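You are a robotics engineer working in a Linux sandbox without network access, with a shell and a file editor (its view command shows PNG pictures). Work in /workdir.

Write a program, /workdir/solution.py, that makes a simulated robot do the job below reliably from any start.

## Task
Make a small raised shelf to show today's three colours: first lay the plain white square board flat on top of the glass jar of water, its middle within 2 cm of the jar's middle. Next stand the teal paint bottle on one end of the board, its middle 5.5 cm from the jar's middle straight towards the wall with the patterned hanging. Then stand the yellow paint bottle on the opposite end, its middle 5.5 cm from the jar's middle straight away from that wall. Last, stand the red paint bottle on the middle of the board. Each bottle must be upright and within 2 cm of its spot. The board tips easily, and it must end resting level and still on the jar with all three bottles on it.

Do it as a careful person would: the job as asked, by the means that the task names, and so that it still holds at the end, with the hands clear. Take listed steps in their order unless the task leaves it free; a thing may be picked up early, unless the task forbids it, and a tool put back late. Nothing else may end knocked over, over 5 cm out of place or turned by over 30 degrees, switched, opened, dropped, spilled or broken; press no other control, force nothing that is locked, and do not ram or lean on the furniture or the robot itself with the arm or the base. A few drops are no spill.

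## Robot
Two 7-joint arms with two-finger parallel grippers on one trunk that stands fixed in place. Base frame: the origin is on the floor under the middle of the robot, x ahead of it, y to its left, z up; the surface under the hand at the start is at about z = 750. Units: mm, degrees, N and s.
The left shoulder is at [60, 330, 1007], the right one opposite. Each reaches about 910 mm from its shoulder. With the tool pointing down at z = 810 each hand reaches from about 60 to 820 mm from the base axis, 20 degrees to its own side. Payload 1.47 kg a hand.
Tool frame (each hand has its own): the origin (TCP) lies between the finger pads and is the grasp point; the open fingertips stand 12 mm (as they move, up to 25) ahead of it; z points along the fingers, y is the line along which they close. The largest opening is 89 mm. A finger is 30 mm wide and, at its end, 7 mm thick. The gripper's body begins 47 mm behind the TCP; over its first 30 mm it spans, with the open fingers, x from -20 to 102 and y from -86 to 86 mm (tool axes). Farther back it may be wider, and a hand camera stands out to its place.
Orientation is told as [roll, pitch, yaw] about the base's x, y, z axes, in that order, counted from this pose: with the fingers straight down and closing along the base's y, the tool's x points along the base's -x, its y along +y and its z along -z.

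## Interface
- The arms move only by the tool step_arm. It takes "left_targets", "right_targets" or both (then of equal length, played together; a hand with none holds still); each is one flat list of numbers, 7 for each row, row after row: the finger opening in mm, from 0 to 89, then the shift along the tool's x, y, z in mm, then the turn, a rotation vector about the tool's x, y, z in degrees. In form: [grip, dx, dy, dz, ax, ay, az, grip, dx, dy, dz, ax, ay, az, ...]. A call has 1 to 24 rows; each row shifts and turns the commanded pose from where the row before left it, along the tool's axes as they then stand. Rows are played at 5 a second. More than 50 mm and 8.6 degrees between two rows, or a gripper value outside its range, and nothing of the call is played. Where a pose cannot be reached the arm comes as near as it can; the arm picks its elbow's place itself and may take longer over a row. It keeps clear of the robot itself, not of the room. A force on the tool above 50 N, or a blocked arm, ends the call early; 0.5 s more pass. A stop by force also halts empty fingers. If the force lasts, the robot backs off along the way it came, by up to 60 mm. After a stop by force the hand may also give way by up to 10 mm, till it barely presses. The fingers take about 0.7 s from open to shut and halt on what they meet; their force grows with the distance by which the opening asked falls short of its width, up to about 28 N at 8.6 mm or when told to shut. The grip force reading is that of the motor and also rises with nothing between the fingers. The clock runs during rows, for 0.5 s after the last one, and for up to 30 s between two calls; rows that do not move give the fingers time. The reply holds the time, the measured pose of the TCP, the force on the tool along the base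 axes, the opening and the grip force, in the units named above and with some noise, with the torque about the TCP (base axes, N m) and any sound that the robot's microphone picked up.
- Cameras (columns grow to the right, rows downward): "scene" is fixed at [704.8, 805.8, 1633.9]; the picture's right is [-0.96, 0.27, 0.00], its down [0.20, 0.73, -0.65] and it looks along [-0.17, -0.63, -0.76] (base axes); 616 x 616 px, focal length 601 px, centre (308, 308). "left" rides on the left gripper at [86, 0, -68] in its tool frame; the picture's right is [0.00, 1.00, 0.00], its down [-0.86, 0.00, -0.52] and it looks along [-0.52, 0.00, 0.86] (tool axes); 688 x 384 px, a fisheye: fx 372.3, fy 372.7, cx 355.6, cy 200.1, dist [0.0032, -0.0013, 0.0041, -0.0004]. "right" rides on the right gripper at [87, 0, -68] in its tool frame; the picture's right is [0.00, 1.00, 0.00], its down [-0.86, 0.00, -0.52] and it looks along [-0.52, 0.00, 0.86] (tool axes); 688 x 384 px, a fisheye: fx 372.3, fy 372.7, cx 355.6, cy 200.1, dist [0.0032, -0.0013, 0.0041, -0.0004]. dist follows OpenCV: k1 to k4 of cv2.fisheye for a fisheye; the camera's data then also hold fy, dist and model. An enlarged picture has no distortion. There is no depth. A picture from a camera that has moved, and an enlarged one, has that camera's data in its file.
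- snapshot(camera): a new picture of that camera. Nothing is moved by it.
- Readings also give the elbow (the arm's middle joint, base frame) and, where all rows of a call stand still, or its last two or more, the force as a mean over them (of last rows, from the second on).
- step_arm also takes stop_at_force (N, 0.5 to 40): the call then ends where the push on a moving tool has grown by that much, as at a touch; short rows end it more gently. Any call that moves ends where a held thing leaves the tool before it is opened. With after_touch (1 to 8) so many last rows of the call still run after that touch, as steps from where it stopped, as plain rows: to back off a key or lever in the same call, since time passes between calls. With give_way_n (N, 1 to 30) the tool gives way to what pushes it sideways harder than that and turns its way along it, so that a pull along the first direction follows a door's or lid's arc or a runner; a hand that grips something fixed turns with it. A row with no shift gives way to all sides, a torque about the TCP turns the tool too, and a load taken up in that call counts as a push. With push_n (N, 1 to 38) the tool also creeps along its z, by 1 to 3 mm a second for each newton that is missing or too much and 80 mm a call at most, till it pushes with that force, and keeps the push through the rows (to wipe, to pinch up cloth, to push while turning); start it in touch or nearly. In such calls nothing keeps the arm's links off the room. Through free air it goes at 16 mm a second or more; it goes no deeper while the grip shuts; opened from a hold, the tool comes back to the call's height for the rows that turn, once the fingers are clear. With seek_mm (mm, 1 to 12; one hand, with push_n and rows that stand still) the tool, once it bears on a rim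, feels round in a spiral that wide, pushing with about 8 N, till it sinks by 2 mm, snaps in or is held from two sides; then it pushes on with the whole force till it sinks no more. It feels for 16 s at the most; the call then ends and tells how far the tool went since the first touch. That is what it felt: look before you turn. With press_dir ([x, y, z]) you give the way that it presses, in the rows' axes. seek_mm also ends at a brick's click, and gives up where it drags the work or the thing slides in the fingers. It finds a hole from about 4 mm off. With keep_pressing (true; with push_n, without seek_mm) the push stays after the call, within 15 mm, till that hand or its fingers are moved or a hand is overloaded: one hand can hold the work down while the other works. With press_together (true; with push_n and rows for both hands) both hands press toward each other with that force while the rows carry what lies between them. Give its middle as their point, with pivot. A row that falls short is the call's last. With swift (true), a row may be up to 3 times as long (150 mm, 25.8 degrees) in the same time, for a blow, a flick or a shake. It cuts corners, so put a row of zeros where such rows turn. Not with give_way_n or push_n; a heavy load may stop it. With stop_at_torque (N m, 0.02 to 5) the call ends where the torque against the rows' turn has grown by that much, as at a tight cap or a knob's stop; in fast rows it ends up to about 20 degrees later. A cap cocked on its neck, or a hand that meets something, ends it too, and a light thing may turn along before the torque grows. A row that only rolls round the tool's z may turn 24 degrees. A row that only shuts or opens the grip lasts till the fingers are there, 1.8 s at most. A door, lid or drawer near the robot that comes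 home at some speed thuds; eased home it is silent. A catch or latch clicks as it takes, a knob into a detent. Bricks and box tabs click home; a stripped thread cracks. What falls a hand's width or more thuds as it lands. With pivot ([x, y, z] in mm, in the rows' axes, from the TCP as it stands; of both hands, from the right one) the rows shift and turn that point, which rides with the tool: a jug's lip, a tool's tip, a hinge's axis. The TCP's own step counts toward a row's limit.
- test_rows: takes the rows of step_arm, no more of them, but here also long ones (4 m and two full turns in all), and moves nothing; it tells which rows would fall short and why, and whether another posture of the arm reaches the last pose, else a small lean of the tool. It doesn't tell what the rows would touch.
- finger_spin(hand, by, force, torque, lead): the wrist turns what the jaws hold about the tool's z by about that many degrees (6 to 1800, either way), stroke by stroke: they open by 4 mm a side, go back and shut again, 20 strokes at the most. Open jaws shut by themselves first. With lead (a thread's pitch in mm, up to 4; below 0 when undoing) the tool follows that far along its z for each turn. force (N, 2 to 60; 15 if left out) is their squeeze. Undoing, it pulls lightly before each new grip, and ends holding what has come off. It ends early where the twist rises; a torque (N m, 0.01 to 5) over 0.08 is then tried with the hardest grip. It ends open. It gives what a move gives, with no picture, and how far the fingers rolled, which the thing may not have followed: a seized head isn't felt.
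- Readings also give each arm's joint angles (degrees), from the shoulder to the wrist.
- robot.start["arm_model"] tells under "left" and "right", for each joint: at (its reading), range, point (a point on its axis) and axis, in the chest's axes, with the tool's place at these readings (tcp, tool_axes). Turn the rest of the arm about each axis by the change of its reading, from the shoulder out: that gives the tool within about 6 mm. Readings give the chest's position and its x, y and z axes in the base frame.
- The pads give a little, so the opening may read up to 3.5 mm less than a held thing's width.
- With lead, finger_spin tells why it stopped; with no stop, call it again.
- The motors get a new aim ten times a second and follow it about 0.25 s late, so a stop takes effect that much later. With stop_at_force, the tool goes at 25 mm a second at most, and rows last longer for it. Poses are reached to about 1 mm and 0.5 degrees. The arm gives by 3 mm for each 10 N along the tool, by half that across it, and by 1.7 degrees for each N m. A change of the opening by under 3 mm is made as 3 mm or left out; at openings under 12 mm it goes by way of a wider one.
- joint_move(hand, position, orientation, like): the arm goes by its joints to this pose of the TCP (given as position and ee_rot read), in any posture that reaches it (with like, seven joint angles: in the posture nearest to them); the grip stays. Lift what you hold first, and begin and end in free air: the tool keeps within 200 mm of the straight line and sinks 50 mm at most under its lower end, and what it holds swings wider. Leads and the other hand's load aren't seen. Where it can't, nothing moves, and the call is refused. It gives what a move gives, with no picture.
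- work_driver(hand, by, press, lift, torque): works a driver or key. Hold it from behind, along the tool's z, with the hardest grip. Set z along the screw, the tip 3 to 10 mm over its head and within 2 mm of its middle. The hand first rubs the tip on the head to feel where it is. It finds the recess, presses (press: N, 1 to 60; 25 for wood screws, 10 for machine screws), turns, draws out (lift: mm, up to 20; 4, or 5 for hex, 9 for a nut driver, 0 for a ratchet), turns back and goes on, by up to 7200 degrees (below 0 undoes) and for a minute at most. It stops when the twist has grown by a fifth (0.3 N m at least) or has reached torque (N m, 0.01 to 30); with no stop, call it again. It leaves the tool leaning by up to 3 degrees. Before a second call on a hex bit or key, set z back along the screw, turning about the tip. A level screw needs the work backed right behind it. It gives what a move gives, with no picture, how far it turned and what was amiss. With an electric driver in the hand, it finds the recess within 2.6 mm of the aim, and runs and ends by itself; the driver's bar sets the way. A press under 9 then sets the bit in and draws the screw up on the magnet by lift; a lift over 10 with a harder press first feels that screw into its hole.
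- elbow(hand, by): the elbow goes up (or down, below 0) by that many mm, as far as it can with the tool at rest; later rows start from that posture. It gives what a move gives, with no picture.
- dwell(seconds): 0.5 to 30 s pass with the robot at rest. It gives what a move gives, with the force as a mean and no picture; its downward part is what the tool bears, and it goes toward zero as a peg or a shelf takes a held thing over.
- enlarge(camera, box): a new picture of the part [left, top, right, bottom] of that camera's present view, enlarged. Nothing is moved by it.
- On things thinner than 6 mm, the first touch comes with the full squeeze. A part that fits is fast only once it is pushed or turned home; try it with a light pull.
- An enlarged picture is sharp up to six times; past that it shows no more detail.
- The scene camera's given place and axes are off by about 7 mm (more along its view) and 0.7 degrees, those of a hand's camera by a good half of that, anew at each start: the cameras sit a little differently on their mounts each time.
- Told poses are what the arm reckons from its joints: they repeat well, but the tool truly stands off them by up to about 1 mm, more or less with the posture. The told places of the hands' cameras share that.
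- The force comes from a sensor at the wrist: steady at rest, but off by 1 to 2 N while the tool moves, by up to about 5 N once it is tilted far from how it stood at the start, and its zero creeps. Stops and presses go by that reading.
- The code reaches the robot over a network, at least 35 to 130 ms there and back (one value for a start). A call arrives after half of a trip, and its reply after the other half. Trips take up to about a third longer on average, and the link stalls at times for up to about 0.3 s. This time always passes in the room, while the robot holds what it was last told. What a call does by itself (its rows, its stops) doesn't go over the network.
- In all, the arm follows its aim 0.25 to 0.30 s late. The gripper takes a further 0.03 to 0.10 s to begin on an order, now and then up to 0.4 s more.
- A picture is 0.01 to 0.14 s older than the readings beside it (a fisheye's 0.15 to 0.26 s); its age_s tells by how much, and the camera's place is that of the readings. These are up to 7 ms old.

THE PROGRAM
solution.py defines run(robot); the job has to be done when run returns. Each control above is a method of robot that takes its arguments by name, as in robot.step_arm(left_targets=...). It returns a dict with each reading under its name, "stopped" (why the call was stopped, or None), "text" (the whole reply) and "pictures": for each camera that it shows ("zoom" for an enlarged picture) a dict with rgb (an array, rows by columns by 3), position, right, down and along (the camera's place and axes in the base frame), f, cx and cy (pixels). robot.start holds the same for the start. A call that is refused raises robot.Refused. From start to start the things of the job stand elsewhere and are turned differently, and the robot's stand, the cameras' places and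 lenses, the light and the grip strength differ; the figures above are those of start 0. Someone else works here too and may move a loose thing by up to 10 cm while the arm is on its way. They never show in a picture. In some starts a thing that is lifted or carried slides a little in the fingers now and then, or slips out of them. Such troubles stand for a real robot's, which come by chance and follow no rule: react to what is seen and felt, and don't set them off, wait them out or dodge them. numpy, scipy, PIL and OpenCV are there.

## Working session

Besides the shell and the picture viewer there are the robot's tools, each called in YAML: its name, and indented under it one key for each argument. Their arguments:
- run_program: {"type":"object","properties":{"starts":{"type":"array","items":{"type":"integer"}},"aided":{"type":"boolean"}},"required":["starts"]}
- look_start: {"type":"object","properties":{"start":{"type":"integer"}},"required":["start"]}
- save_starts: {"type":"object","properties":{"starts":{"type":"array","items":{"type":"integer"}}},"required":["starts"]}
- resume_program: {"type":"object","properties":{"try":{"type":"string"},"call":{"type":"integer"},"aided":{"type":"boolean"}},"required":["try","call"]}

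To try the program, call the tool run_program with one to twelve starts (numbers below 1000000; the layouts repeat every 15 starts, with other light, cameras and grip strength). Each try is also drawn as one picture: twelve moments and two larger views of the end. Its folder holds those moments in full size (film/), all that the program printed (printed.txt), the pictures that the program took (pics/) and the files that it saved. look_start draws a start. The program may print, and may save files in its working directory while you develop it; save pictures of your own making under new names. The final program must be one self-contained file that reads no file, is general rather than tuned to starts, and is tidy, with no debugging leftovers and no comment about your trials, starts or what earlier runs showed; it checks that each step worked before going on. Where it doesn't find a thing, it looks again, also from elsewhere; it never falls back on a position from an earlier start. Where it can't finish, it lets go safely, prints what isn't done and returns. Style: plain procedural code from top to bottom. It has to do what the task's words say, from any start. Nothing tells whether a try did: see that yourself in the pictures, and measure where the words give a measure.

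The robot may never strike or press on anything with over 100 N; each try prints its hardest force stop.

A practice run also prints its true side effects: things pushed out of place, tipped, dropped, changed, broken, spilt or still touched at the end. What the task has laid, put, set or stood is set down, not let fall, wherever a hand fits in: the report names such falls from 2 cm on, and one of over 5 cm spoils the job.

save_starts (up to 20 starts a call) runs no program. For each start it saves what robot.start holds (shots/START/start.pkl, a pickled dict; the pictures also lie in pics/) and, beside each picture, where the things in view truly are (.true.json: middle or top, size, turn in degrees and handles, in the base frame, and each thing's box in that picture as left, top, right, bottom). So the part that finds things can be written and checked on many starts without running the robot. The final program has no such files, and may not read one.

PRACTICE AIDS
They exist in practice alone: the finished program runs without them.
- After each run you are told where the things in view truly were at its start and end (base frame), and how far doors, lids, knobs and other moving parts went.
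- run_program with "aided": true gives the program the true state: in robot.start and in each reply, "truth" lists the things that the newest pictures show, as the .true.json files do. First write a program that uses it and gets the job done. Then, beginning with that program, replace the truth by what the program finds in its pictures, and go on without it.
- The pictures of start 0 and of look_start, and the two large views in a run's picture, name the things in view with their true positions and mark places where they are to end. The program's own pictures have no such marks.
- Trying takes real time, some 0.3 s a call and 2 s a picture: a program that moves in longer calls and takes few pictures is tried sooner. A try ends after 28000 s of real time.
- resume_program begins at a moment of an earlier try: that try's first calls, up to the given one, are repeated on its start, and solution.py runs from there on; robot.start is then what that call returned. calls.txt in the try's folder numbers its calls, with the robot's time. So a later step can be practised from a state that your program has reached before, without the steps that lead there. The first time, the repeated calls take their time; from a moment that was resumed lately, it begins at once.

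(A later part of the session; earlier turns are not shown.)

View /workdir/dev/m0.png

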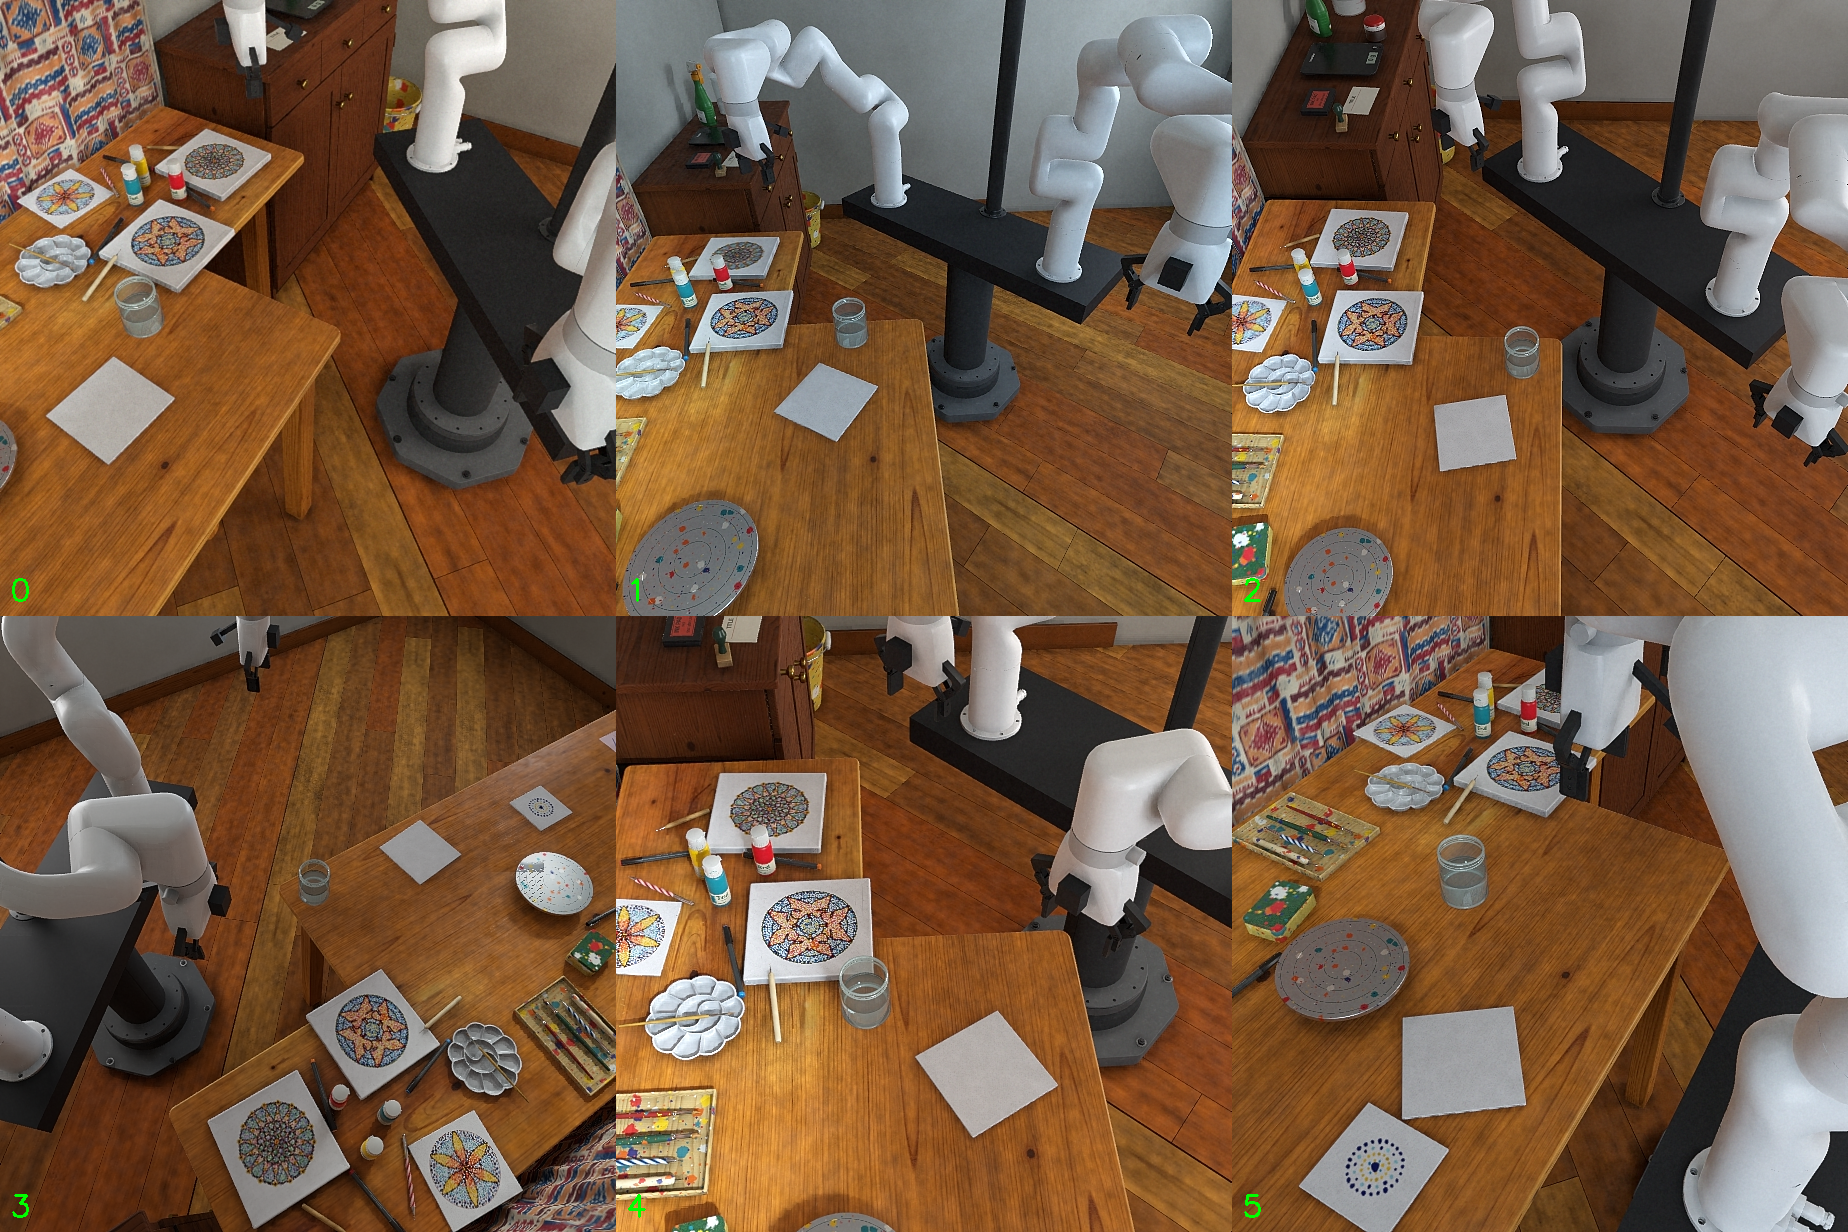

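View /workdir/dev/m1.png

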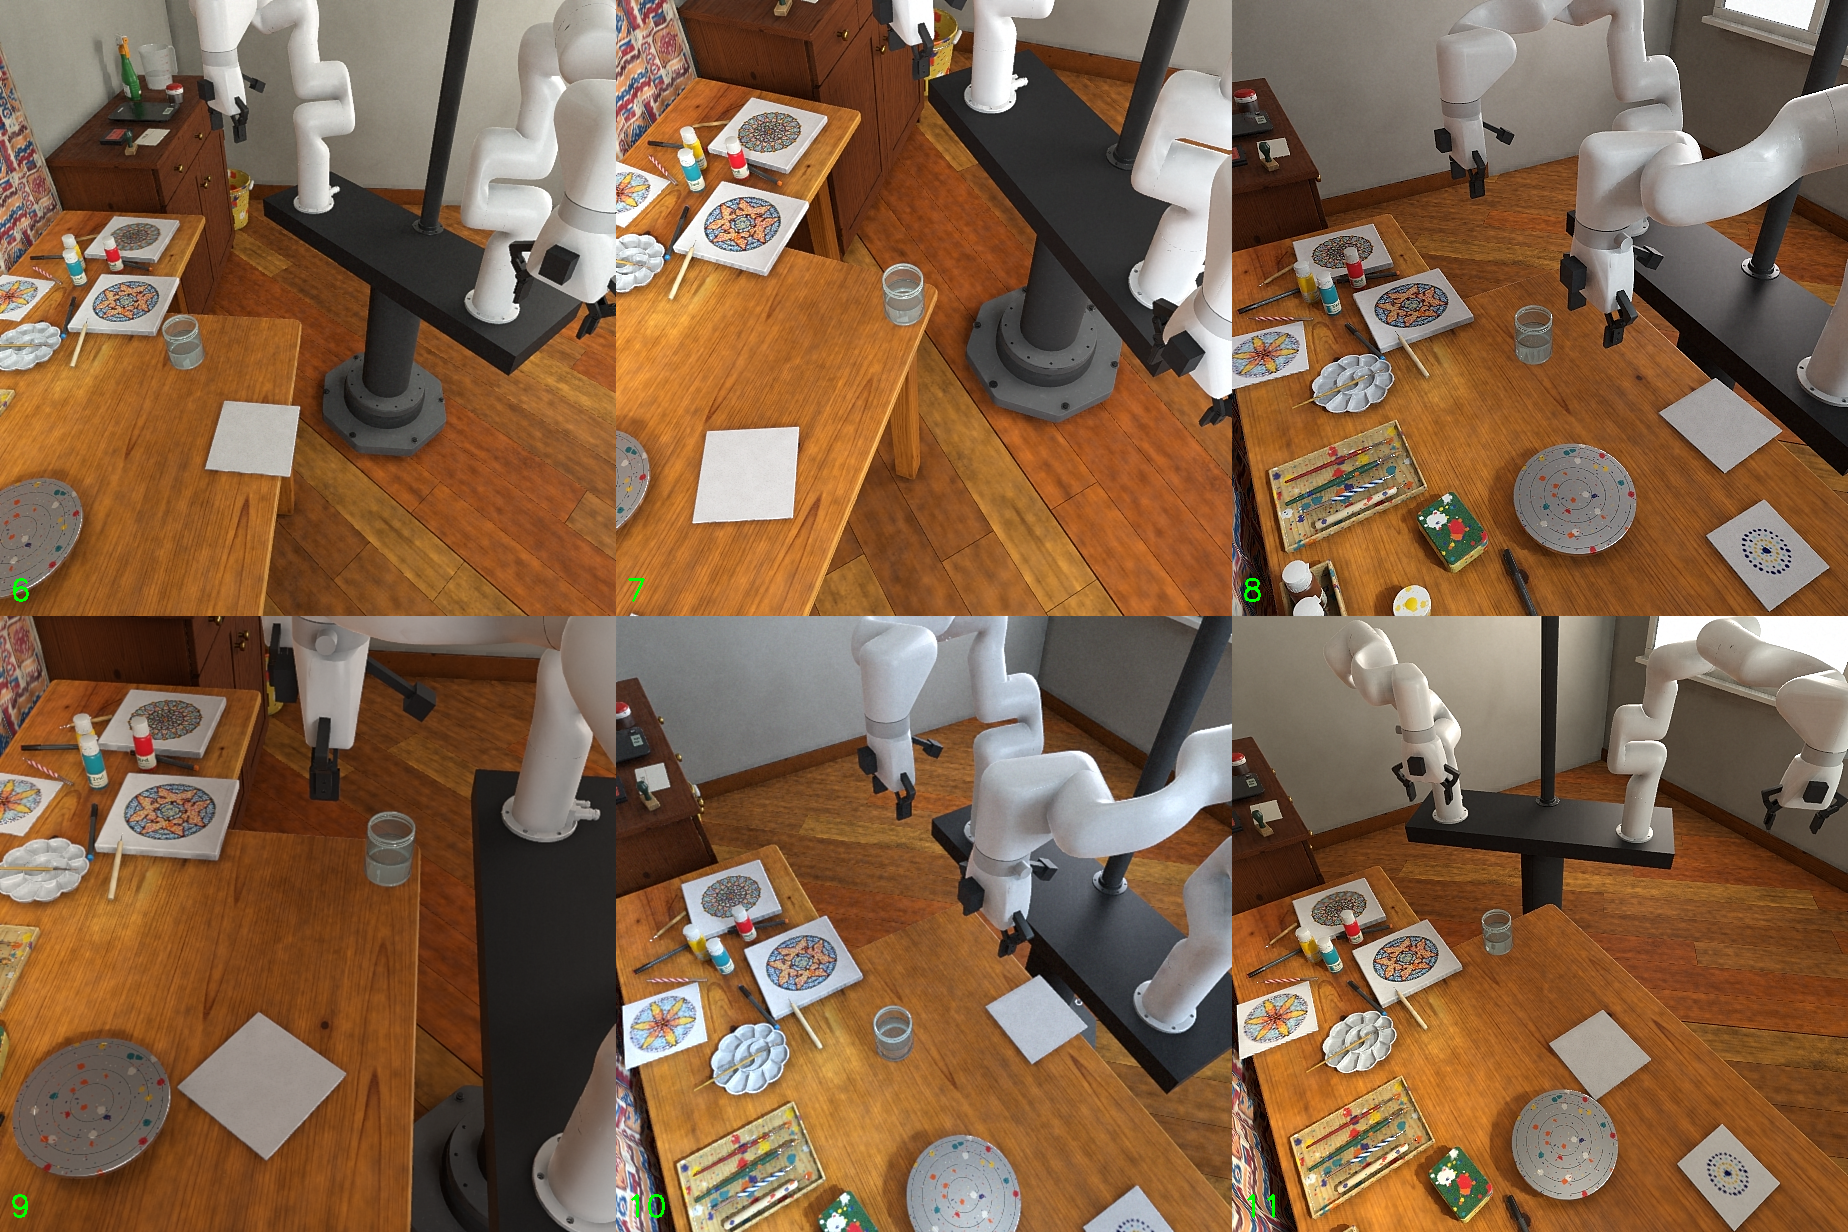

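View /workdir/dev/m2.png

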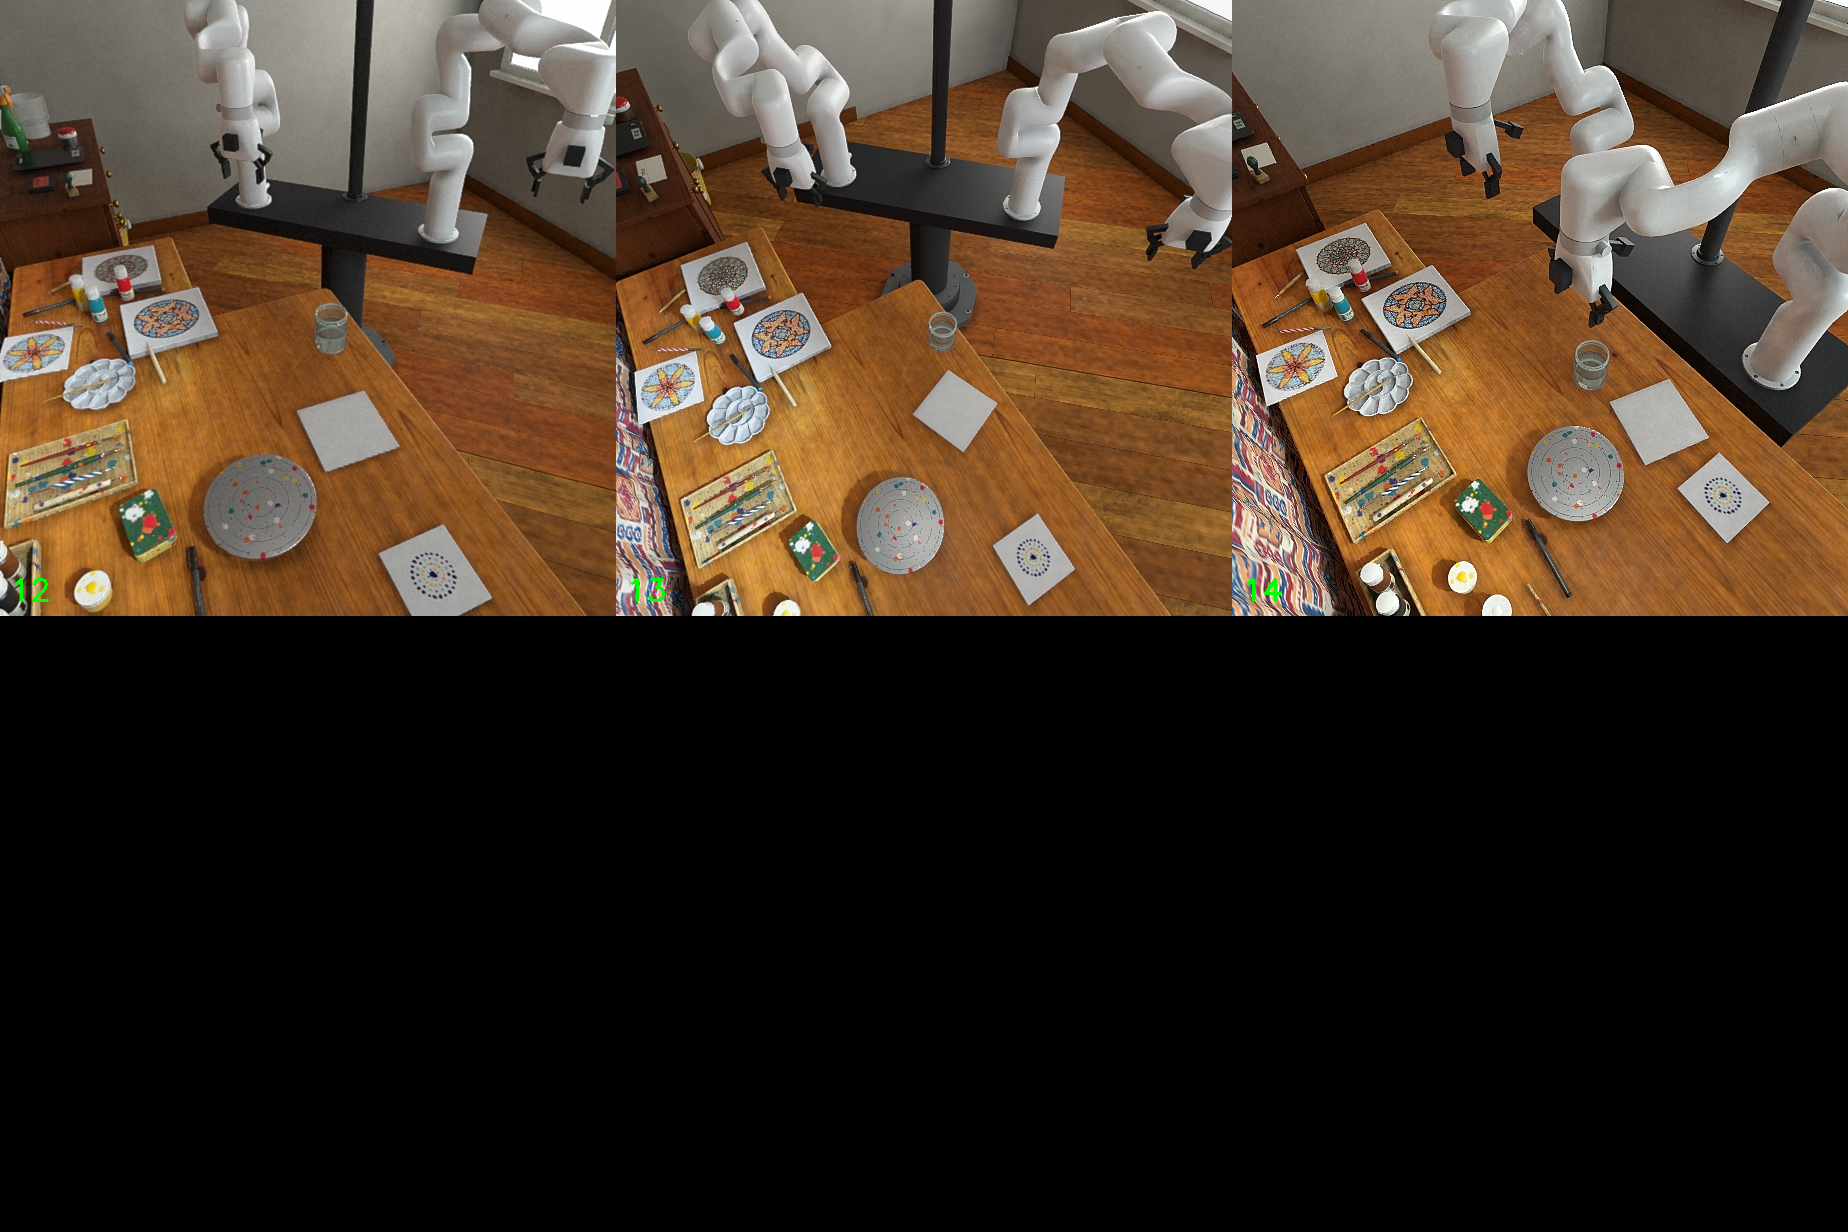

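```bash
cd /workdir; python3 -c "
import json,pickle
for i in range(15):
    T={}
    for c in ['scene','left','right']:
        for t in json.load(open(f'shots/{i}/pics/000_{c}.true.json'))['things']: T[t['name']]=t
    d=pickle.load(open(f'shots/{i}/start.pkl','rb'))
    print(i,'L',d['left_position'],d['left_ee_rot'],'R',d['right_position'],d['right_ee_rot'],'cam',d['pictures']['scene']['position'],d['pictures']['scene']['f'],d['chest position'])
    for n,t in T.items():
        if 'cap' in n or 'lid' in n: continue
        print('    ',n,t['centre'],t.get('size'),t.get('yaw'))
"
```

```text
0 L [375.2, 576.9, 1083.5] [0.0, 0.0, 0.0] R [511.3, -305.0, 1023.5] [-0.2, 0.0, 0.0] cam [ 704.8  805.8 1633.9] 601.2 [-0.0, -0.1, 1007.0]
     practice canvas board [873.0, 203.0, 752.0] [150.0, 150.0, 4.0] -141.0
     rinse jar [802.0, 31.0, 796.0] [76.0, 76.0, 92.0] -135.0
     teal paint bottle [784.0, -330.0, 793.0] [33.0, 33.0, 86.0] 143.0
     yellow paint bottle [762.0, -397.0, 793.0] [33.0, 33.0, 86.0] -178.0
     red paint bottle [688.0, -324.0, 793.0] [33.0, 33.0, 86.0] 111.0
     rose window painting [591.0, -424.0, 758.0] [196.0, 203.0, 15.0] -138.0
     orange-tipped pen [655.0, -314.0, 755.0] [10.0, 11.0, 134.0] 119.0
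     butterfly painting [732.0, -170.0, 758.0] [200.0, 203.0, 15.0] -135.0
     short dotting tool [709.0, -526.0, 754.0] [104.0, 8.0, 8.0] -17.0
1 L [451.4, 666.2, 1014.8] [0.0, 0.0, 0.0] R [558.1, -294.8, 1011.4] [0.0, 0.0, 0.0] cam [1154.9  741.7 1505.4] 470.7 [0.1, 0.0, 1007.1]
     practice canvas board [798.0, 200.0, 752.0] [150.0, 150.0, 4.0] -167.0
     rinse jar [638.0, 103.0, 796.0] [76.0, 76.0, 92.0] -135.0
     teal paint bottle [819.0, -294.0, 793.0] [33.0, 33.0, 86.0] 143.0
     yellow paint bottle [798.0, -361.0, 793.0] [33.0, 33.0, 86.0] -178.0
     red paint bottle [723.0, -288.0, 793.0] [33.0, 33.0, 86.0] 111.0
     rose window painting [627.0, -388.0, 758.0] [196.0, 203.0, 15.0] -138.0
     orange-tipped pen [690.0, -278.0, 755.0] [10.0, 11.0, 134.0] 119.0
     butterfly painting [767.0, -134.0, 758.0] [200.0, 203.0, 15.0] -135.0
     short dotting tool [744.0, -490.0, 754.0] [104.0, 8.0, 8.0] -17.0
2 L [453.4, 664.1, 983.6] [0.0, 0.0, 0.0] R [425.9, -182.1, 1066.8] [0.0, 0.0, -0.1] cam [1132.4  794.9 1978.8] 693.8 [0.1, 0.0, 1006.9]
     practice canvas board [740.0, 192.0, 752.0] [150.0, 150.0, 4.0] 57.0
     rinse jar [557.0, 139.0, 796.0] [76.0, 76.0, 92.0] -135.0
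     teal paint bottle [784.0, -330.0, 793.0] [33.0, 33.0, 86.0] 143.0
     yellow paint bottle [762.0, -397.0, 793.0] [33.0, 33.0, 86.0] -178.0
     red paint bottle [688.0, -324.0, 793.0] [33.0, 33.0, 86.0] 111.0
     orange-tipped pen [655.0, -314.0, 755.0] [10.0, 11.0, 134.0] 119.0
     rose window painting [591.0, -424.0, 758.0] [196.0, 203.0, 15.0] -138.0
     butterfly painting [732.0, -170.0, 758.0] [200.0, 203.0, 15.0] -135.0
3 L [336.9, 618.9, 1007.6] [-0.1, 0.1, 0.1] R [448.1, -116.4, 1047.9] [0.0, 0.0, 0.0] cam [ 702.4 -462.2 1745.6] 485.7 [-0.0, -0.0, 1006.9]
     practice canvas board [817.0, 366.0, 752.0] [150.0, 150.0, 4.0] 141.0
     rinse jar [575.0, 180.0, 796.0] [76.0, 76.0, 92.0] -135.0
     teal paint bottle [819.0, -294.0, 793.0] [33.0, 33.0, 86.0] 143.0
     yellow paint bottle [798.0, -361.0, 793.0] [33.0, 33.0, 86.0] -178.0
     red paint bottle [723.0, -288.0, 793.0] [33.0, 33.0, 86.0] 111.0
     orange-tipped pen [690.0, -278.0, 755.0] [10.0, 11.0, 134.0] 119.0
     butterfly painting [767.0, -134.0, 758.0] [200.0, 203.0, 15.0] -135.0
     rose window painting [627.0, -389.0, 758.0] [196.0, 203.0, 15.0] -138.0
4 L [566.9, 198.0, 986.9] [0.0, -0.1, 0.0] R [402.1, -229.2, 1038.7] [0.1, -0.1, 0.0] cam [1221.7  488.8 1846.7] 846.2 [-0.2, -0.1, 1007.0]
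     practice canvas board [706.0, 172.0, 752.0] [150.0, 150.0, 4.0] -16.0
     rinse jar [744.0, -32.0, 796.0] [76.0, 76.0, 92.0] -135.0
     teal paint bottle [749.0, -365.0, 793.0] [33.0, 33.0, 86.0] 143.0
     yellow paint bottle [727.0, -432.0, 793.0] [33.0, 33.0, 86.0] -178.0
     red paint bottle [653.0, -359.0, 793.0] [33.0, 33.0, 86.0] 111.0
     orange-tipped pen [620.0, -349.0, 755.0] [10.0, 11.0, 134.0] 119.0
     rose window painting [556.0, -459.0, 758.0] [196.0, 203.0, 15.0] -138.0
     butterfly painting [696.0, -205.0, 758.0] [200.0, 203.0, 15.0] -135.0
5 L [373.2, 118.6, 1084.2] [0.0, 0.0, 0.0] R [402.6, -228.1, 1063.9] [0.0, 0.0, -0.1] cam [ 101.   708.6 1513.5] 687.7 [0.0, -0.0, 1007.0]
     practice canvas board [428.0, 342.0, 752.0] [150.0, 150.0, 4.0] 38.0
     rinse jar [600.0, 83.0, 796.0] [76.0, 76.0, 92.0] -90.0
     teal paint bottle [837.0, -329.0, 793.0] [33.0, 33.0, 86.0] -172.0
     yellow paint bottle [869.0, -392.0, 793.0] [33.0, 33.0, 86.0] -133.0
     red paint bottle [765.0, -393.0, 793.0] [33.0, 33.0, 86.0] 156.0
     butterfly painting [687.0, -253.0, 758.0] [200.0, 203.0, 15.0] -90.0
     wheel head [635.0, 320.0, 789.0] None None
6 L [383.9, 565.5, 1070.0] [0.0, 0.0, 0.0] R [382.7, -260.4, 1083.6] [0.2, -0.2, 0.3] cam [ 984.   744.9 1537.7] 502.9 [-0.0, 0.0, 1007.1]
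     practice canvas board [716.0, 267.0, 752.0] [150.0, 150.0, 4.0] 44.0
     rinse jar [709.0, 7.0, 796.0] [76.0, 76.0, 92.0] -135.0
     teal paint bottle [784.0, -400.0, 793.0] [33.0, 33.0, 86.0] 143.0
     yellow paint bottle [762.0, -467.0, 793.0] [33.0, 33.0, 86.0] -178.0
     red paint bottle [688.0, -394.0, 793.0] [33.0, 33.0, 86.0] 111.0
     orange-tipped pen [655.0, -384.0, 755.0] [10.0, 11.0, 134.0] 119.0
7 L [346.9, 610.1, 1027.9] [-0.1, -0.1, 0.1] R [375.3, -113.1, 1067.6] [-0.2, 0.0, 0.0] cam [ 802.8  838.4 1738.1] 658.3 [0.1, 0.0, 1006.9]
     practice canvas board [882.0, 342.0, 752.0] [150.0, 150.0, 4.0] 66.0
     rinse jar [527.0, 165.0, 796.0] [76.0, 76.0, 92.0] -135.0
     teal paint bottle [784.0, -330.0, 793.0] [33.0, 33.0, 86.0] 143.0
     yellow paint bottle [762.0, -397.0, 793.0] [33.0, 33.0, 86.0] -178.0
     red paint bottle [688.0, -324.0, 793.0] [33.0, 33.0, 86.0] 111.0
8 L [519.6, 176.7, 975.9] [0.0, -0.2, 0.1] R [509.2, -319.1, 981.7] [0.1, 0.0, 0.0] cam [ 905.6  691.3 1527.9] 552.5 [-0.1, -0.1, 1006.9]
     practice canvas board [323.0, 304.0, 752.0] [150.0, 150.0, 4.0] 5.0
     rinse jar [521.0, -10.0, 796.0] [76.0, 76.0, 92.0] -90.0
     teal paint bottle [837.0, -329.0, 793.0] [33.0, 33.0, 86.0] -172.0
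     yellow paint bottle [869.0, -392.0, 793.0] [33.0, 33.0, 86.0] -133.0
     red paint bottle [765.0, -393.0, 793.0] [33.0, 33.0, 86.0] 156.0
     wheel head [635.0, 320.0, 789.0] None None
     banding wheel [635.0, 320.0, 765.0] [120.0, 120.0, 30.0] -90.0
     butterfly painting [687.0, -253.0, 758.0] [200.0, 203.0, 15.0] -90.0
     orange-tipped pen [735.0, -409.0, 755.0] [10.0, 11.0, 134.0] 164.0
     sponge [810.0, 270.0, 766.0] None None
9 L [390.1, 35.9, 1085.5] [0.0, 0.0, 0.0] R [501.0, -367.0, 984.2] [0.0, -0.1, 0.1] cam [ 323.1  743.1 1586.3] 767.3 [-0.1, -0.0, 1006.9]
     practice canvas board [449.0, 244.0, 752.0] [150.0, 150.0, 4.0] 147.0
     rinse jar [312.0, -159.0, 796.0] [76.0, 76.0, 92.0] -90.0
     teal paint bottle [837.0, -329.0, 793.0] [33.0, 33.0, 86.0] -172.0
     yellow paint bottle [869.0, -392.0, 793.0] [33.0, 33.0, 86.0] -133.0
     red paint bottle [765.0, -393.0, 793.0] [33.0, 33.0, 86.0] 156.0
     butterfly painting [687.0, -253.0, 758.0] [200.0, 203.0, 15.0] -90.0
     orange-tipped pen [735.0, -409.0, 755.0] [10.0, 11.0, 134.0] 164.0
     rose window painting [768.0, -532.0, 758.0] [196.0, 203.0, 15.0] -93.0
10 L [434.7, 158.6, 1060.6] [0.0, 0.0, 0.0] R [421.2, -192.2, 1076.5] [-0.1, 0.0, 0.0] cam [ 770.5  526.2 1666.2] 490.4 [-0.0, -0.0, 1006.8]
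     practice canvas board [317.0, 215.0, 752.0] [150.0, 150.0, 4.0] -178.0
     rinse jar [599.0, 120.0, 796.0] [76.0, 76.0, 92.0] -90.0
     teal paint bottle [837.0, -229.0, 793.0] [33.0, 33.0, 86.0] -172.0
     yellow paint bottle [869.0, -292.0, 793.0] [33.0, 33.0, 86.0] -133.0
     red paint bottle [765.0, -293.0, 793.0] [33.0, 33.0, 86.0] 156.0
     butterfly painting [687.0, -153.0, 758.0] [200.0, 203.0, 15.0] -90.0
     wheel head [635.0, 420.0, 789.0] None None
     banding wheel [635.0, 420.0, 765.0] [120.0, 120.0, 30.0] -90.0
11 L [468.8, 645.6, 1054.2] [0.1, 0.0, 0.0] R [449.1, -213.4, 1028.4] [0.0, 0.0, 0.1] cam [1449.1  255.4 1597.7] 452.8 [-0.1, 0.0, 1007.1]
     practice canvas board [931.0, 282.0, 752.0] [150.0, 150.0, 4.0] 136.0
     rinse jar [670.0, 3.0, 796.0] [76.0, 76.0, 92.0] -135.0
     teal paint bottle [819.0, -365.0, 793.0] [33.0, 33.0, 86.0] 143.0
     yellow paint bottle [798.0, -432.0, 793.0] [33.0, 33.0, 86.0] -178.0
     red paint bottle [723.0, -359.0, 793.0] [33.0, 33.0, 86.0] 111.0
     orange-tipped pen [690.0, -349.0, 755.0] [10.0, 11.0, 134.0] 119.0
     rose window painting [627.0, -459.0, 758.0] [196.0, 203.0, 15.0] -138.0
     butterfly painting [767.0, -205.0, 758.0] [200.0, 203.0, 15.0] -135.0
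12 L [350.7, 605.8, 1048.4] [0.0, 0.0, 0.0] R [440.0, -142.9, 1012.7] [0.0, 0.0, 0.0] cam [1503.4  481.6 1518.3] 492.9 [-0.0, -0.2, 1007.0]
     practice canvas board [914.0, 308.0, 752.0] [150.0, 150.0, 4.0] -137.0
     rinse jar [692.0, 195.0, 796.0] [76.0, 76.0, 92.0] -135.0
     teal paint bottle [819.0, -365.0, 793.0] [33.0, 33.0, 86.0] 143.0
     yellow paint bottle [798.0, -432.0, 793.0] [33.0, 33.0, 86.0] -178.0
     red paint bottle [723.0, -359.0, 793.0] [33.0, 33.0, 86.0] 111.0
     orange-tipped pen [690.0, -349.0, 755.0] [10.0, 11.0, 134.0] 119.0
     butterfly painting [767.0, -205.0, 758.0] [200.0, 203.0, 15.0] -135.0
     rose window painting [627.0, -459.0, 758.0] [196.0, 203.0, 15.0] -138.0
13 L [448.8, 669.3, 1025.4] [0.0, 0.0, 0.1] R [446.5, -248.0, 996.1] [0.0, -0.1, 0.0] cam [1211.6  285.1 1777.3] 431.8 [0.1, -0.2, 1007.0]
     practice canvas board [818.0, 260.0, 752.0] [150.0, 150.0, 4.0] 67.0
     rinse jar [638.0, 184.0, 796.0] [76.0, 76.0, 92.0] -135.0
     teal paint bottle [784.0, -400.0, 793.0] [33.0, 33.0, 86.0] 143.0
     yellow paint bottle [762.0, -467.0, 793.0] [33.0, 33.0, 86.0] -178.0
     red paint bottle [688.0, -394.0, 793.0] [33.0, 33.0, 86.0] 111.0
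     orange-tipped pen [655.0, -384.0, 755.0] [10.0, 11.0, 134.0] 119.0
     butterfly painting [732.0, -240.0, 758.0] [200.0, 203.0, 15.0] -135.0
     rose window painting [591.0, -495.0, 758.0] [196.0, 203.0, 15.0] -138.0
14 L [452.7, 97.8, 1024.7] [0.0, -0.1, 0.0] R [433.8, -259.6, 1071.9] [0.0, 0.0, 0.0] cam [ 823.5  509.6 1680. ] 478.1 [-0.1, 0.0, 1007.0]
     practice canvas board [367.0, 276.0, 752.0] [150.0, 150.0, 4.0] -14.0
     rinse jar [414.0, 110.0, 796.0] [76.0, 76.0, 92.0] -90.0
     teal paint bottle [787.0, -379.0, 793.0] [33.0, 33.0, 86.0] -172.0
     yellow paint bottle [819.0, -442.0, 793.0] [33.0, 33.0, 86.0] -133.0
     red paint bottle [715.0, -443.0, 793.0] [33.0, 33.0, 86.0] 156.0
     wheel head [585.0, 270.0, 789.0] None None
     banding wheel [585.0, 270.0, 765.0] [120.0, 120.0, 30.0] -90.0
     butterfly painting [637.0, -303.0, 758.0] [200.0, 203.0, 15.0] -90.0
     long dotting tool [689.0, -161.0, 764.0] [135.0, 9.0, 9.0] -83.0
     sponge [760.0, 220.0, 766.0] None None
     orange-tipped pen [685.0, -459.0, 755.0] [10.0, 11.0, 134.0] 164.0
```

```bash
cd /workdir; cat > dev/common.py <<'E'
import json,pickle,numpy as np,cv2
def load(i):
    d=pickle.load(open(f'/workdir/shots/{i}/start.pkl','rb'))
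    T={}
    for c in ['scene','left','right']:
        for t in json.load(open(f'/workdir/shots/{i}/pics/000_{c}.true.json'))['things']: T[t['name']]=t
    return d,T
def proj(p,P):
    D=P-np.asarray(p['position'])
    x=D@np.asarray(p['right']);y=D@np.asarray(p['down']);z=D@np.asarray(p['along'])
    if p.get('model')=='fisheye':
        r=np.hypot(x,y)+1e-9;t=np.arctan2(r,z);k=p['dist']
        td=t*(1+k[0]*t**2+k[1]*t**4+k[2]*t**6+k[3]*t**8)
        return np.stack([p['cx']+p['f']*td*x/r,p['cy']+p['fy']*td*y/r],-1)
    z=np.maximum(z,1e-6)
    return np.stack([p['cx']+p['f']*x/z,p['cy']+p['f']*y/z],-1)
def ortho(p,z=750,x0=-200,x1=1400,y0=-800,y1=1000,s=2):
    X,Y=np.meshgrid(np.arange(x1,x0,-s),np.arange(y1,y0,-s),indexing='ij')
    uv=proj(p,np.stack([X,Y,X*0+z],-1).astype(float)).astype(np.float32)
    return cv2.remap(p['rgb'],uv[...,0],uv[...,1],cv2.INTER_LINEAR)
E
python3 -c "
import sys;sys.path.insert(0,'dev')
from common import *
o=[]
for i in [13,3,14,9]:
    d,T=load(i);m=ortho(d['pictures']['scene'])[...,::-1].copy()
    for x in range(-200,1400,100):
        cv2.line(m,(0,(1400-x)//2),(900,(1400-x)//2),(90,90,90),1);cv2.putText(m,str(x),(0,(1400-x)//2),0,.4,(0,255,0))
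    for y in range(-800,1000,100):
        cv2.line(m,((1000-y)//2,0),((1000-y)//2,800),(90,90,90),1);cv2.putText(m,str(y),((1000-y)//2,12),0,.4,(0,255,0))
    o.append(m)
cv2.imwrite('dev/o.png',np.vstack([np.hstack(o[:2]),np.hstack(o[2:])]))
"
```

```text
(no output)
```

View /workdir/dev/o.png

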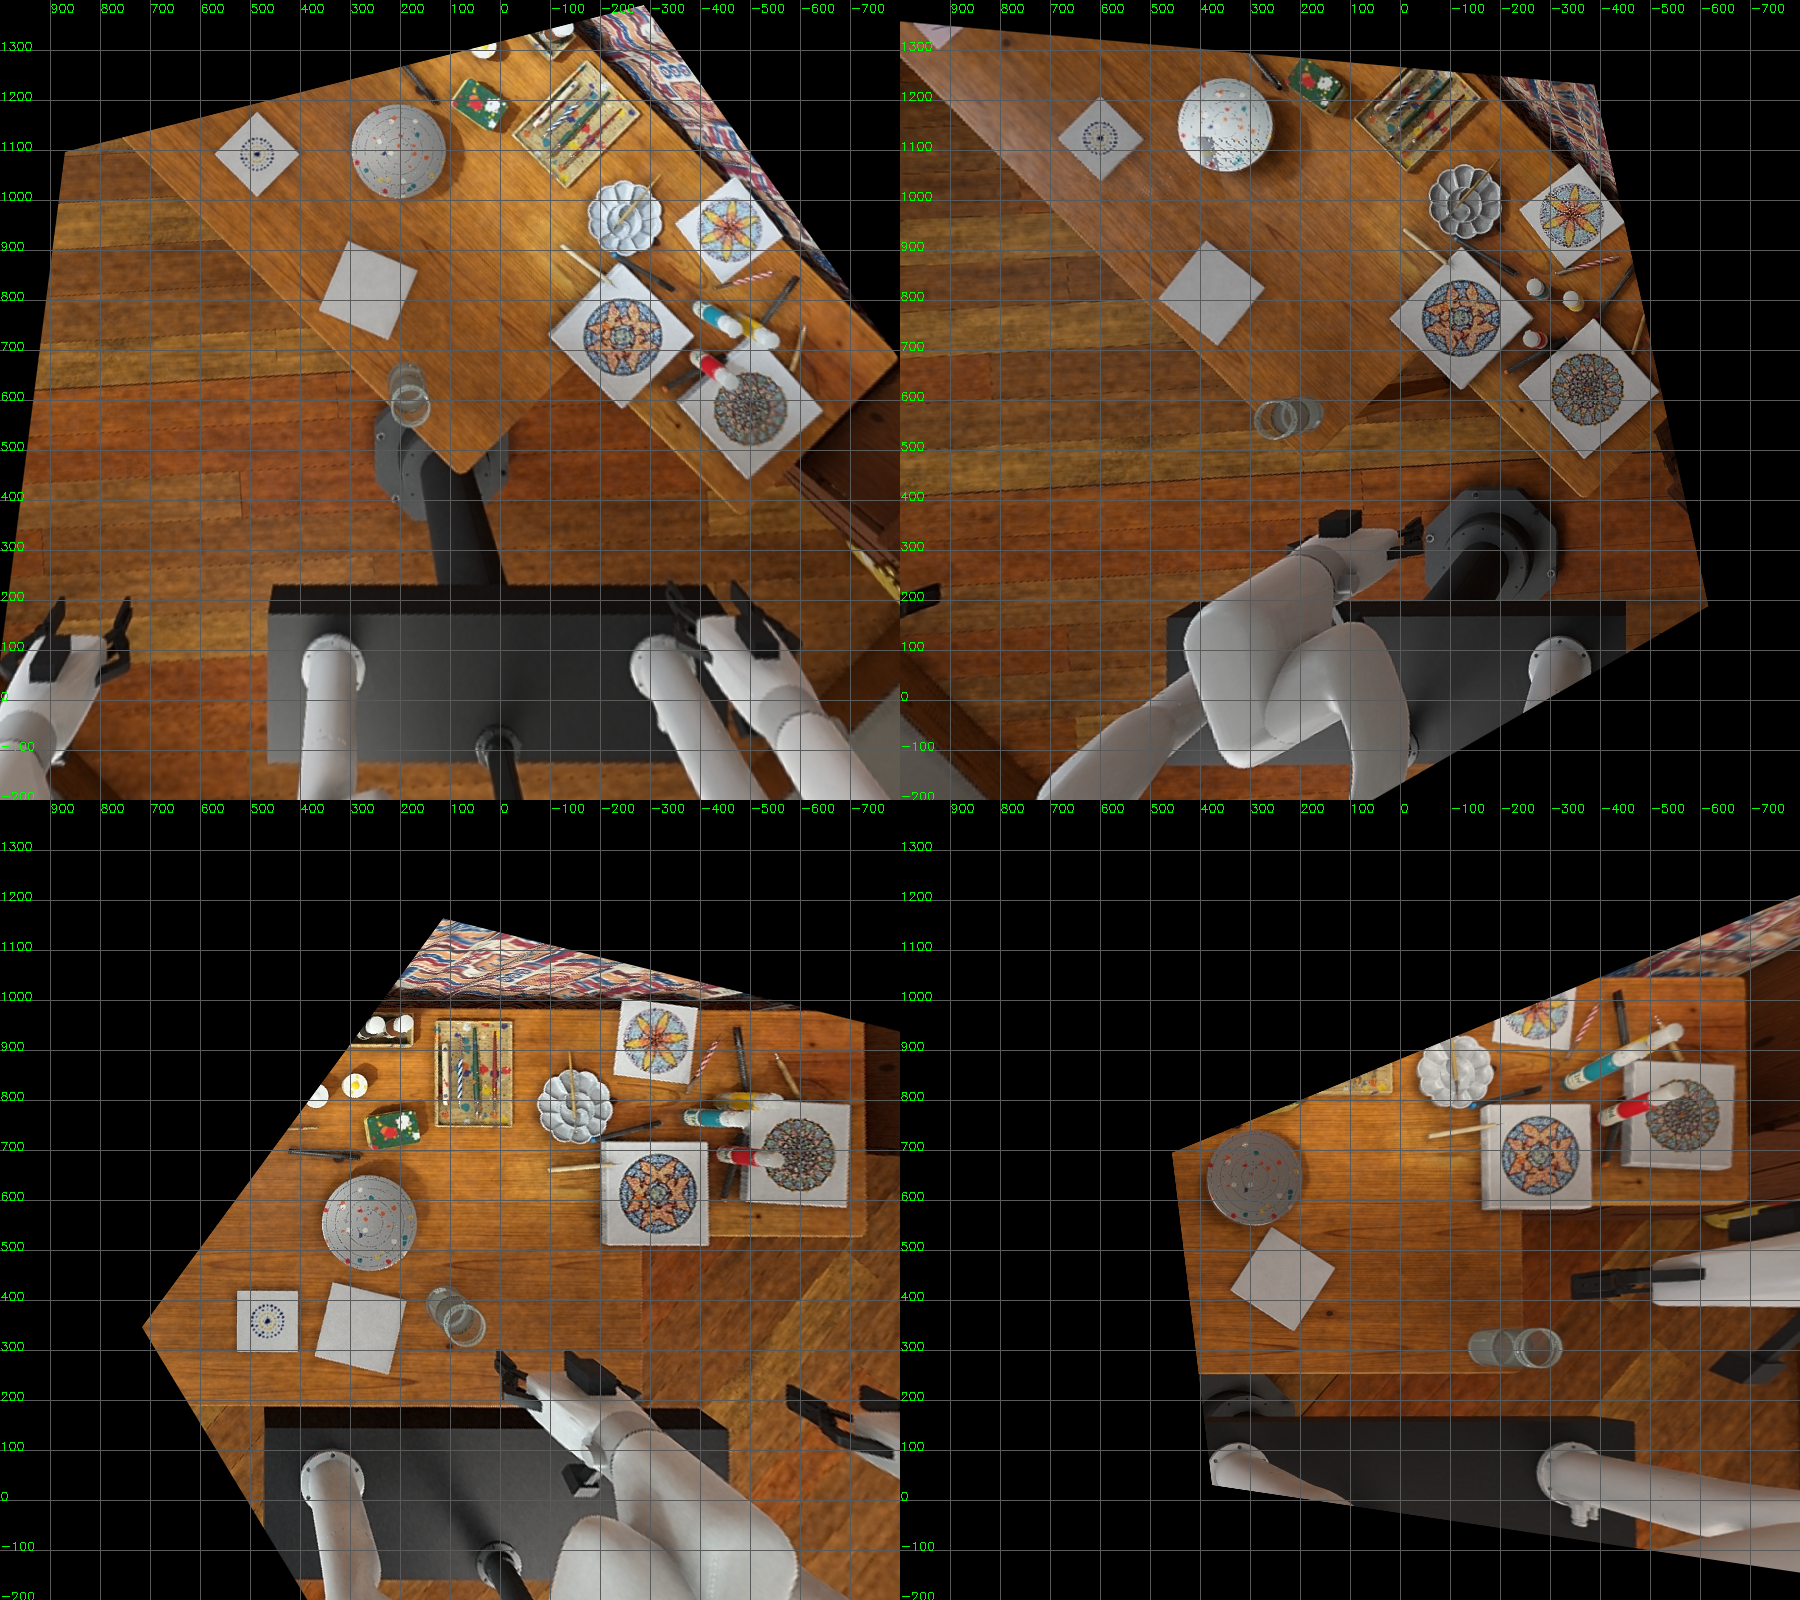

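```bash
cd /workdir; cat > dev/lib0.py <<'E'
import numpy as np, cv2, pickle
from scipy.spatial.transform import Rotation as Rot
DOWN=np.diag([-1.,1,-1])
S={}
def upd(r):
    S.update(r); return r
def pose(h):
    return np.array(S[h+'_position'],float), Rot.from_euler('xyz',S[h+'_ee_rot'],degrees=True).as_matrix()@DOWN
def rpy(R): return [float(v) for v in Rot.from_matrix(R@DOWN).as_euler('xyz',degrees=True)]
def Rz(a): return Rot.from_euler('z',a,degrees=True).as_matrix()
def aim(yaw,tilt,roll=0):
    return Rz(yaw)@Rot.from_euler('y',-tilt,degrees=True).as_matrix()@DOWN@Rz(roll)
def fk(m,q,chest=np.array([0,0,1007.])):
    R=np.eye(3);t=np.zeros(3);P=[];A=[]
    for a,p,d in zip(m['axis'],m['point'],np.radians(np.asarray(q)-m['at'])):
        a=np.array(a);a=a/np.linalg.norm(a);p=np.array(p)
        P.append(R@p+t+chest);A.append(R@a)
        Q=cv2.Rodrigues(a*d)[0]
        t=t+R@(p-Q@p);R=R@Q
    return R@np.array(m['tcp'])+t+chest,R@np.array(m['tool_axes']).T,np.array(P),np.array(A)
def ik(m,p,R,q0,n=100,margin=4):
    q=np.array(q0,float);lo,hi=np.array(m['range']).T;lo=lo+margin;hi=hi-margin
    for i in range(n):
        p1,R1,P,A=fk(m,q)
        e=np.r_[(p-p1)/300,cv2.Rodrigues(R@R1.T)[0].ravel()]
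        if np.linalg.norm(e)<1e-3: return q
        J=np.vstack([np.cross(A,p1-P).T/300,A.T])
        free=np.ones(7)
        for k in range(3):
            Jf=J*free
            d=Jf.T@np.linalg.solve(Jf@Jf.T+1e-3*np.eye(6),e)
            bad=((q<=lo)&(d<0))|((q>=hi)&(d>0))
            if not bad.any(): break
            free[bad]=0
        d=np.degrees(d);d*=min(1,20/abs(d).max())
        q=np.clip(q+d,lo,hi)
    return None
GRIP={'left':89,'right':89}
def rows(p0,R0,p1,R1,g,step=40,turn=8):
    w=Rot.from_matrix(R0.T@R1).as_rotvec()
    n=max(1,int(np.ceil(max(np.linalg.norm(p1-p0)/step,np.degrees(np.linalg.norm(w))/turn))))
    out=[]
    for i in range(n):
        Ri=R0@Rot.from_rotvec(w*i/n).as_matrix()
        out.append([g,*(Ri.T@(p1-p0)/n),*np.degrees(w/n)])
    return out
def move(robot,h,p=None,R=None,g=None,step=40,turn=8,hold=0,**kw):
    p0,R0=pose(h)
    p=p0 if p is None else np.array(p,float);R=R0 if R is None else R
    if g is not None: GRIP[h]=g
    rs=rows(p0,R0,p,R,GRIP[h],step,turn)+[[GRIP[h],0,0,0,0,0,0]]*hold
    for i in range(0,len(rs),24):
        r=upd(robot.step_arm(**{h+'_targets':[float(v) for x in rs[i:i+24] for v in x]},**kw))
        if r['stopped']: break
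    p1,R1=pose(h)
    print(h,'move',np.round(p),'err',np.round(p1-p,1),round(np.degrees(Rot.from_matrix(R1.T@R).magnitude()),1),'F',S[h+'_wrist_force'],'w',S[h+'_width'],S[h+'_grip_force'],'q',np.round(S[h+'_joint angles']).astype(int),r['stopped'],list(r.get('pictures',{})),S['clock'])
    return r
def truth(name):
    T=S['truth']
    if isinstance(T,dict): T=T.get('things',T)
    for t in T:
        if t['name']==name: return t
E
cat > dev/e1.py <<'E'
def run(robot):
    upd(robot.start)
    print(type(S['truth']),str(S['truth'])[:300])
    m=robot.start['arm_model']
    b=np.array(truth('red paint bottle')['centre'])
    yaw=np.degrees(np.arctan2(b[1]+330,b[0]-60))
    R=aim(yaw,40)
    p=np.array([b[0],b[1],815.])
    r=move(robot,'right',p-R[:,2]*120+[0,0,60],R)
    print(r['text'])
    print(fk(m['right'],S['right_joint angles'])[:2],pose('right'))
    r=upd(robot.snapshot(camera='right'));print(r['text'],r.keys())
    move(robot,'right',p-R[:,2]*80,R,g=60)
    upd(robot.snapshot(camera='right'))
    move(robot,'right',p,R,step=20)
    upd(robot.snapshot(camera='right'))
    r=upd(robot.dwell(seconds=2));print(r['text'])
    move(robot,'right',g=0,hold=3)
    move(robot,'right',p+[0,0,30],step=10)
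    r=upd(robot.dwell(seconds=2));print(r['text'])
    upd(robot.snapshot(camera='right'))
    upd(robot.enlarge(camera='scene',box=[0,180,200,380]))
    print(truth('red paint bottle'))
    r=move(robot,'right',p+[0,0,-5],step=2,stop_at_force=2);print(r['text'])
    move(robot,'right',g=60,hold=2)
    move(robot,'right',p-R[:,2]*80,R,g=60)
    r=upd(robot.dwell(seconds=2));print(r['text'])
    rs=rows(*pose('right'),np.array([1000,-300,900.]),R,60,400,90)
    print(robot.test_rows(right_targets=[float(v) for x in rs for v in x]))
    move(robot,'left',[600,330,1150],aim(0,10))
    upd(robot.snapshot(camera='left'))
    move(robot,'left',[600,330,1150],aim(-30,40))
    upd(robot.snapshot(camera='left'))
    move(robot,'left',[600,330,1150],aim(-30,70))
    upd(robot.snapshot(camera='left'))
E
cat dev/lib0.py dev/e1.py > solution.py
```

```text
(no output)
```

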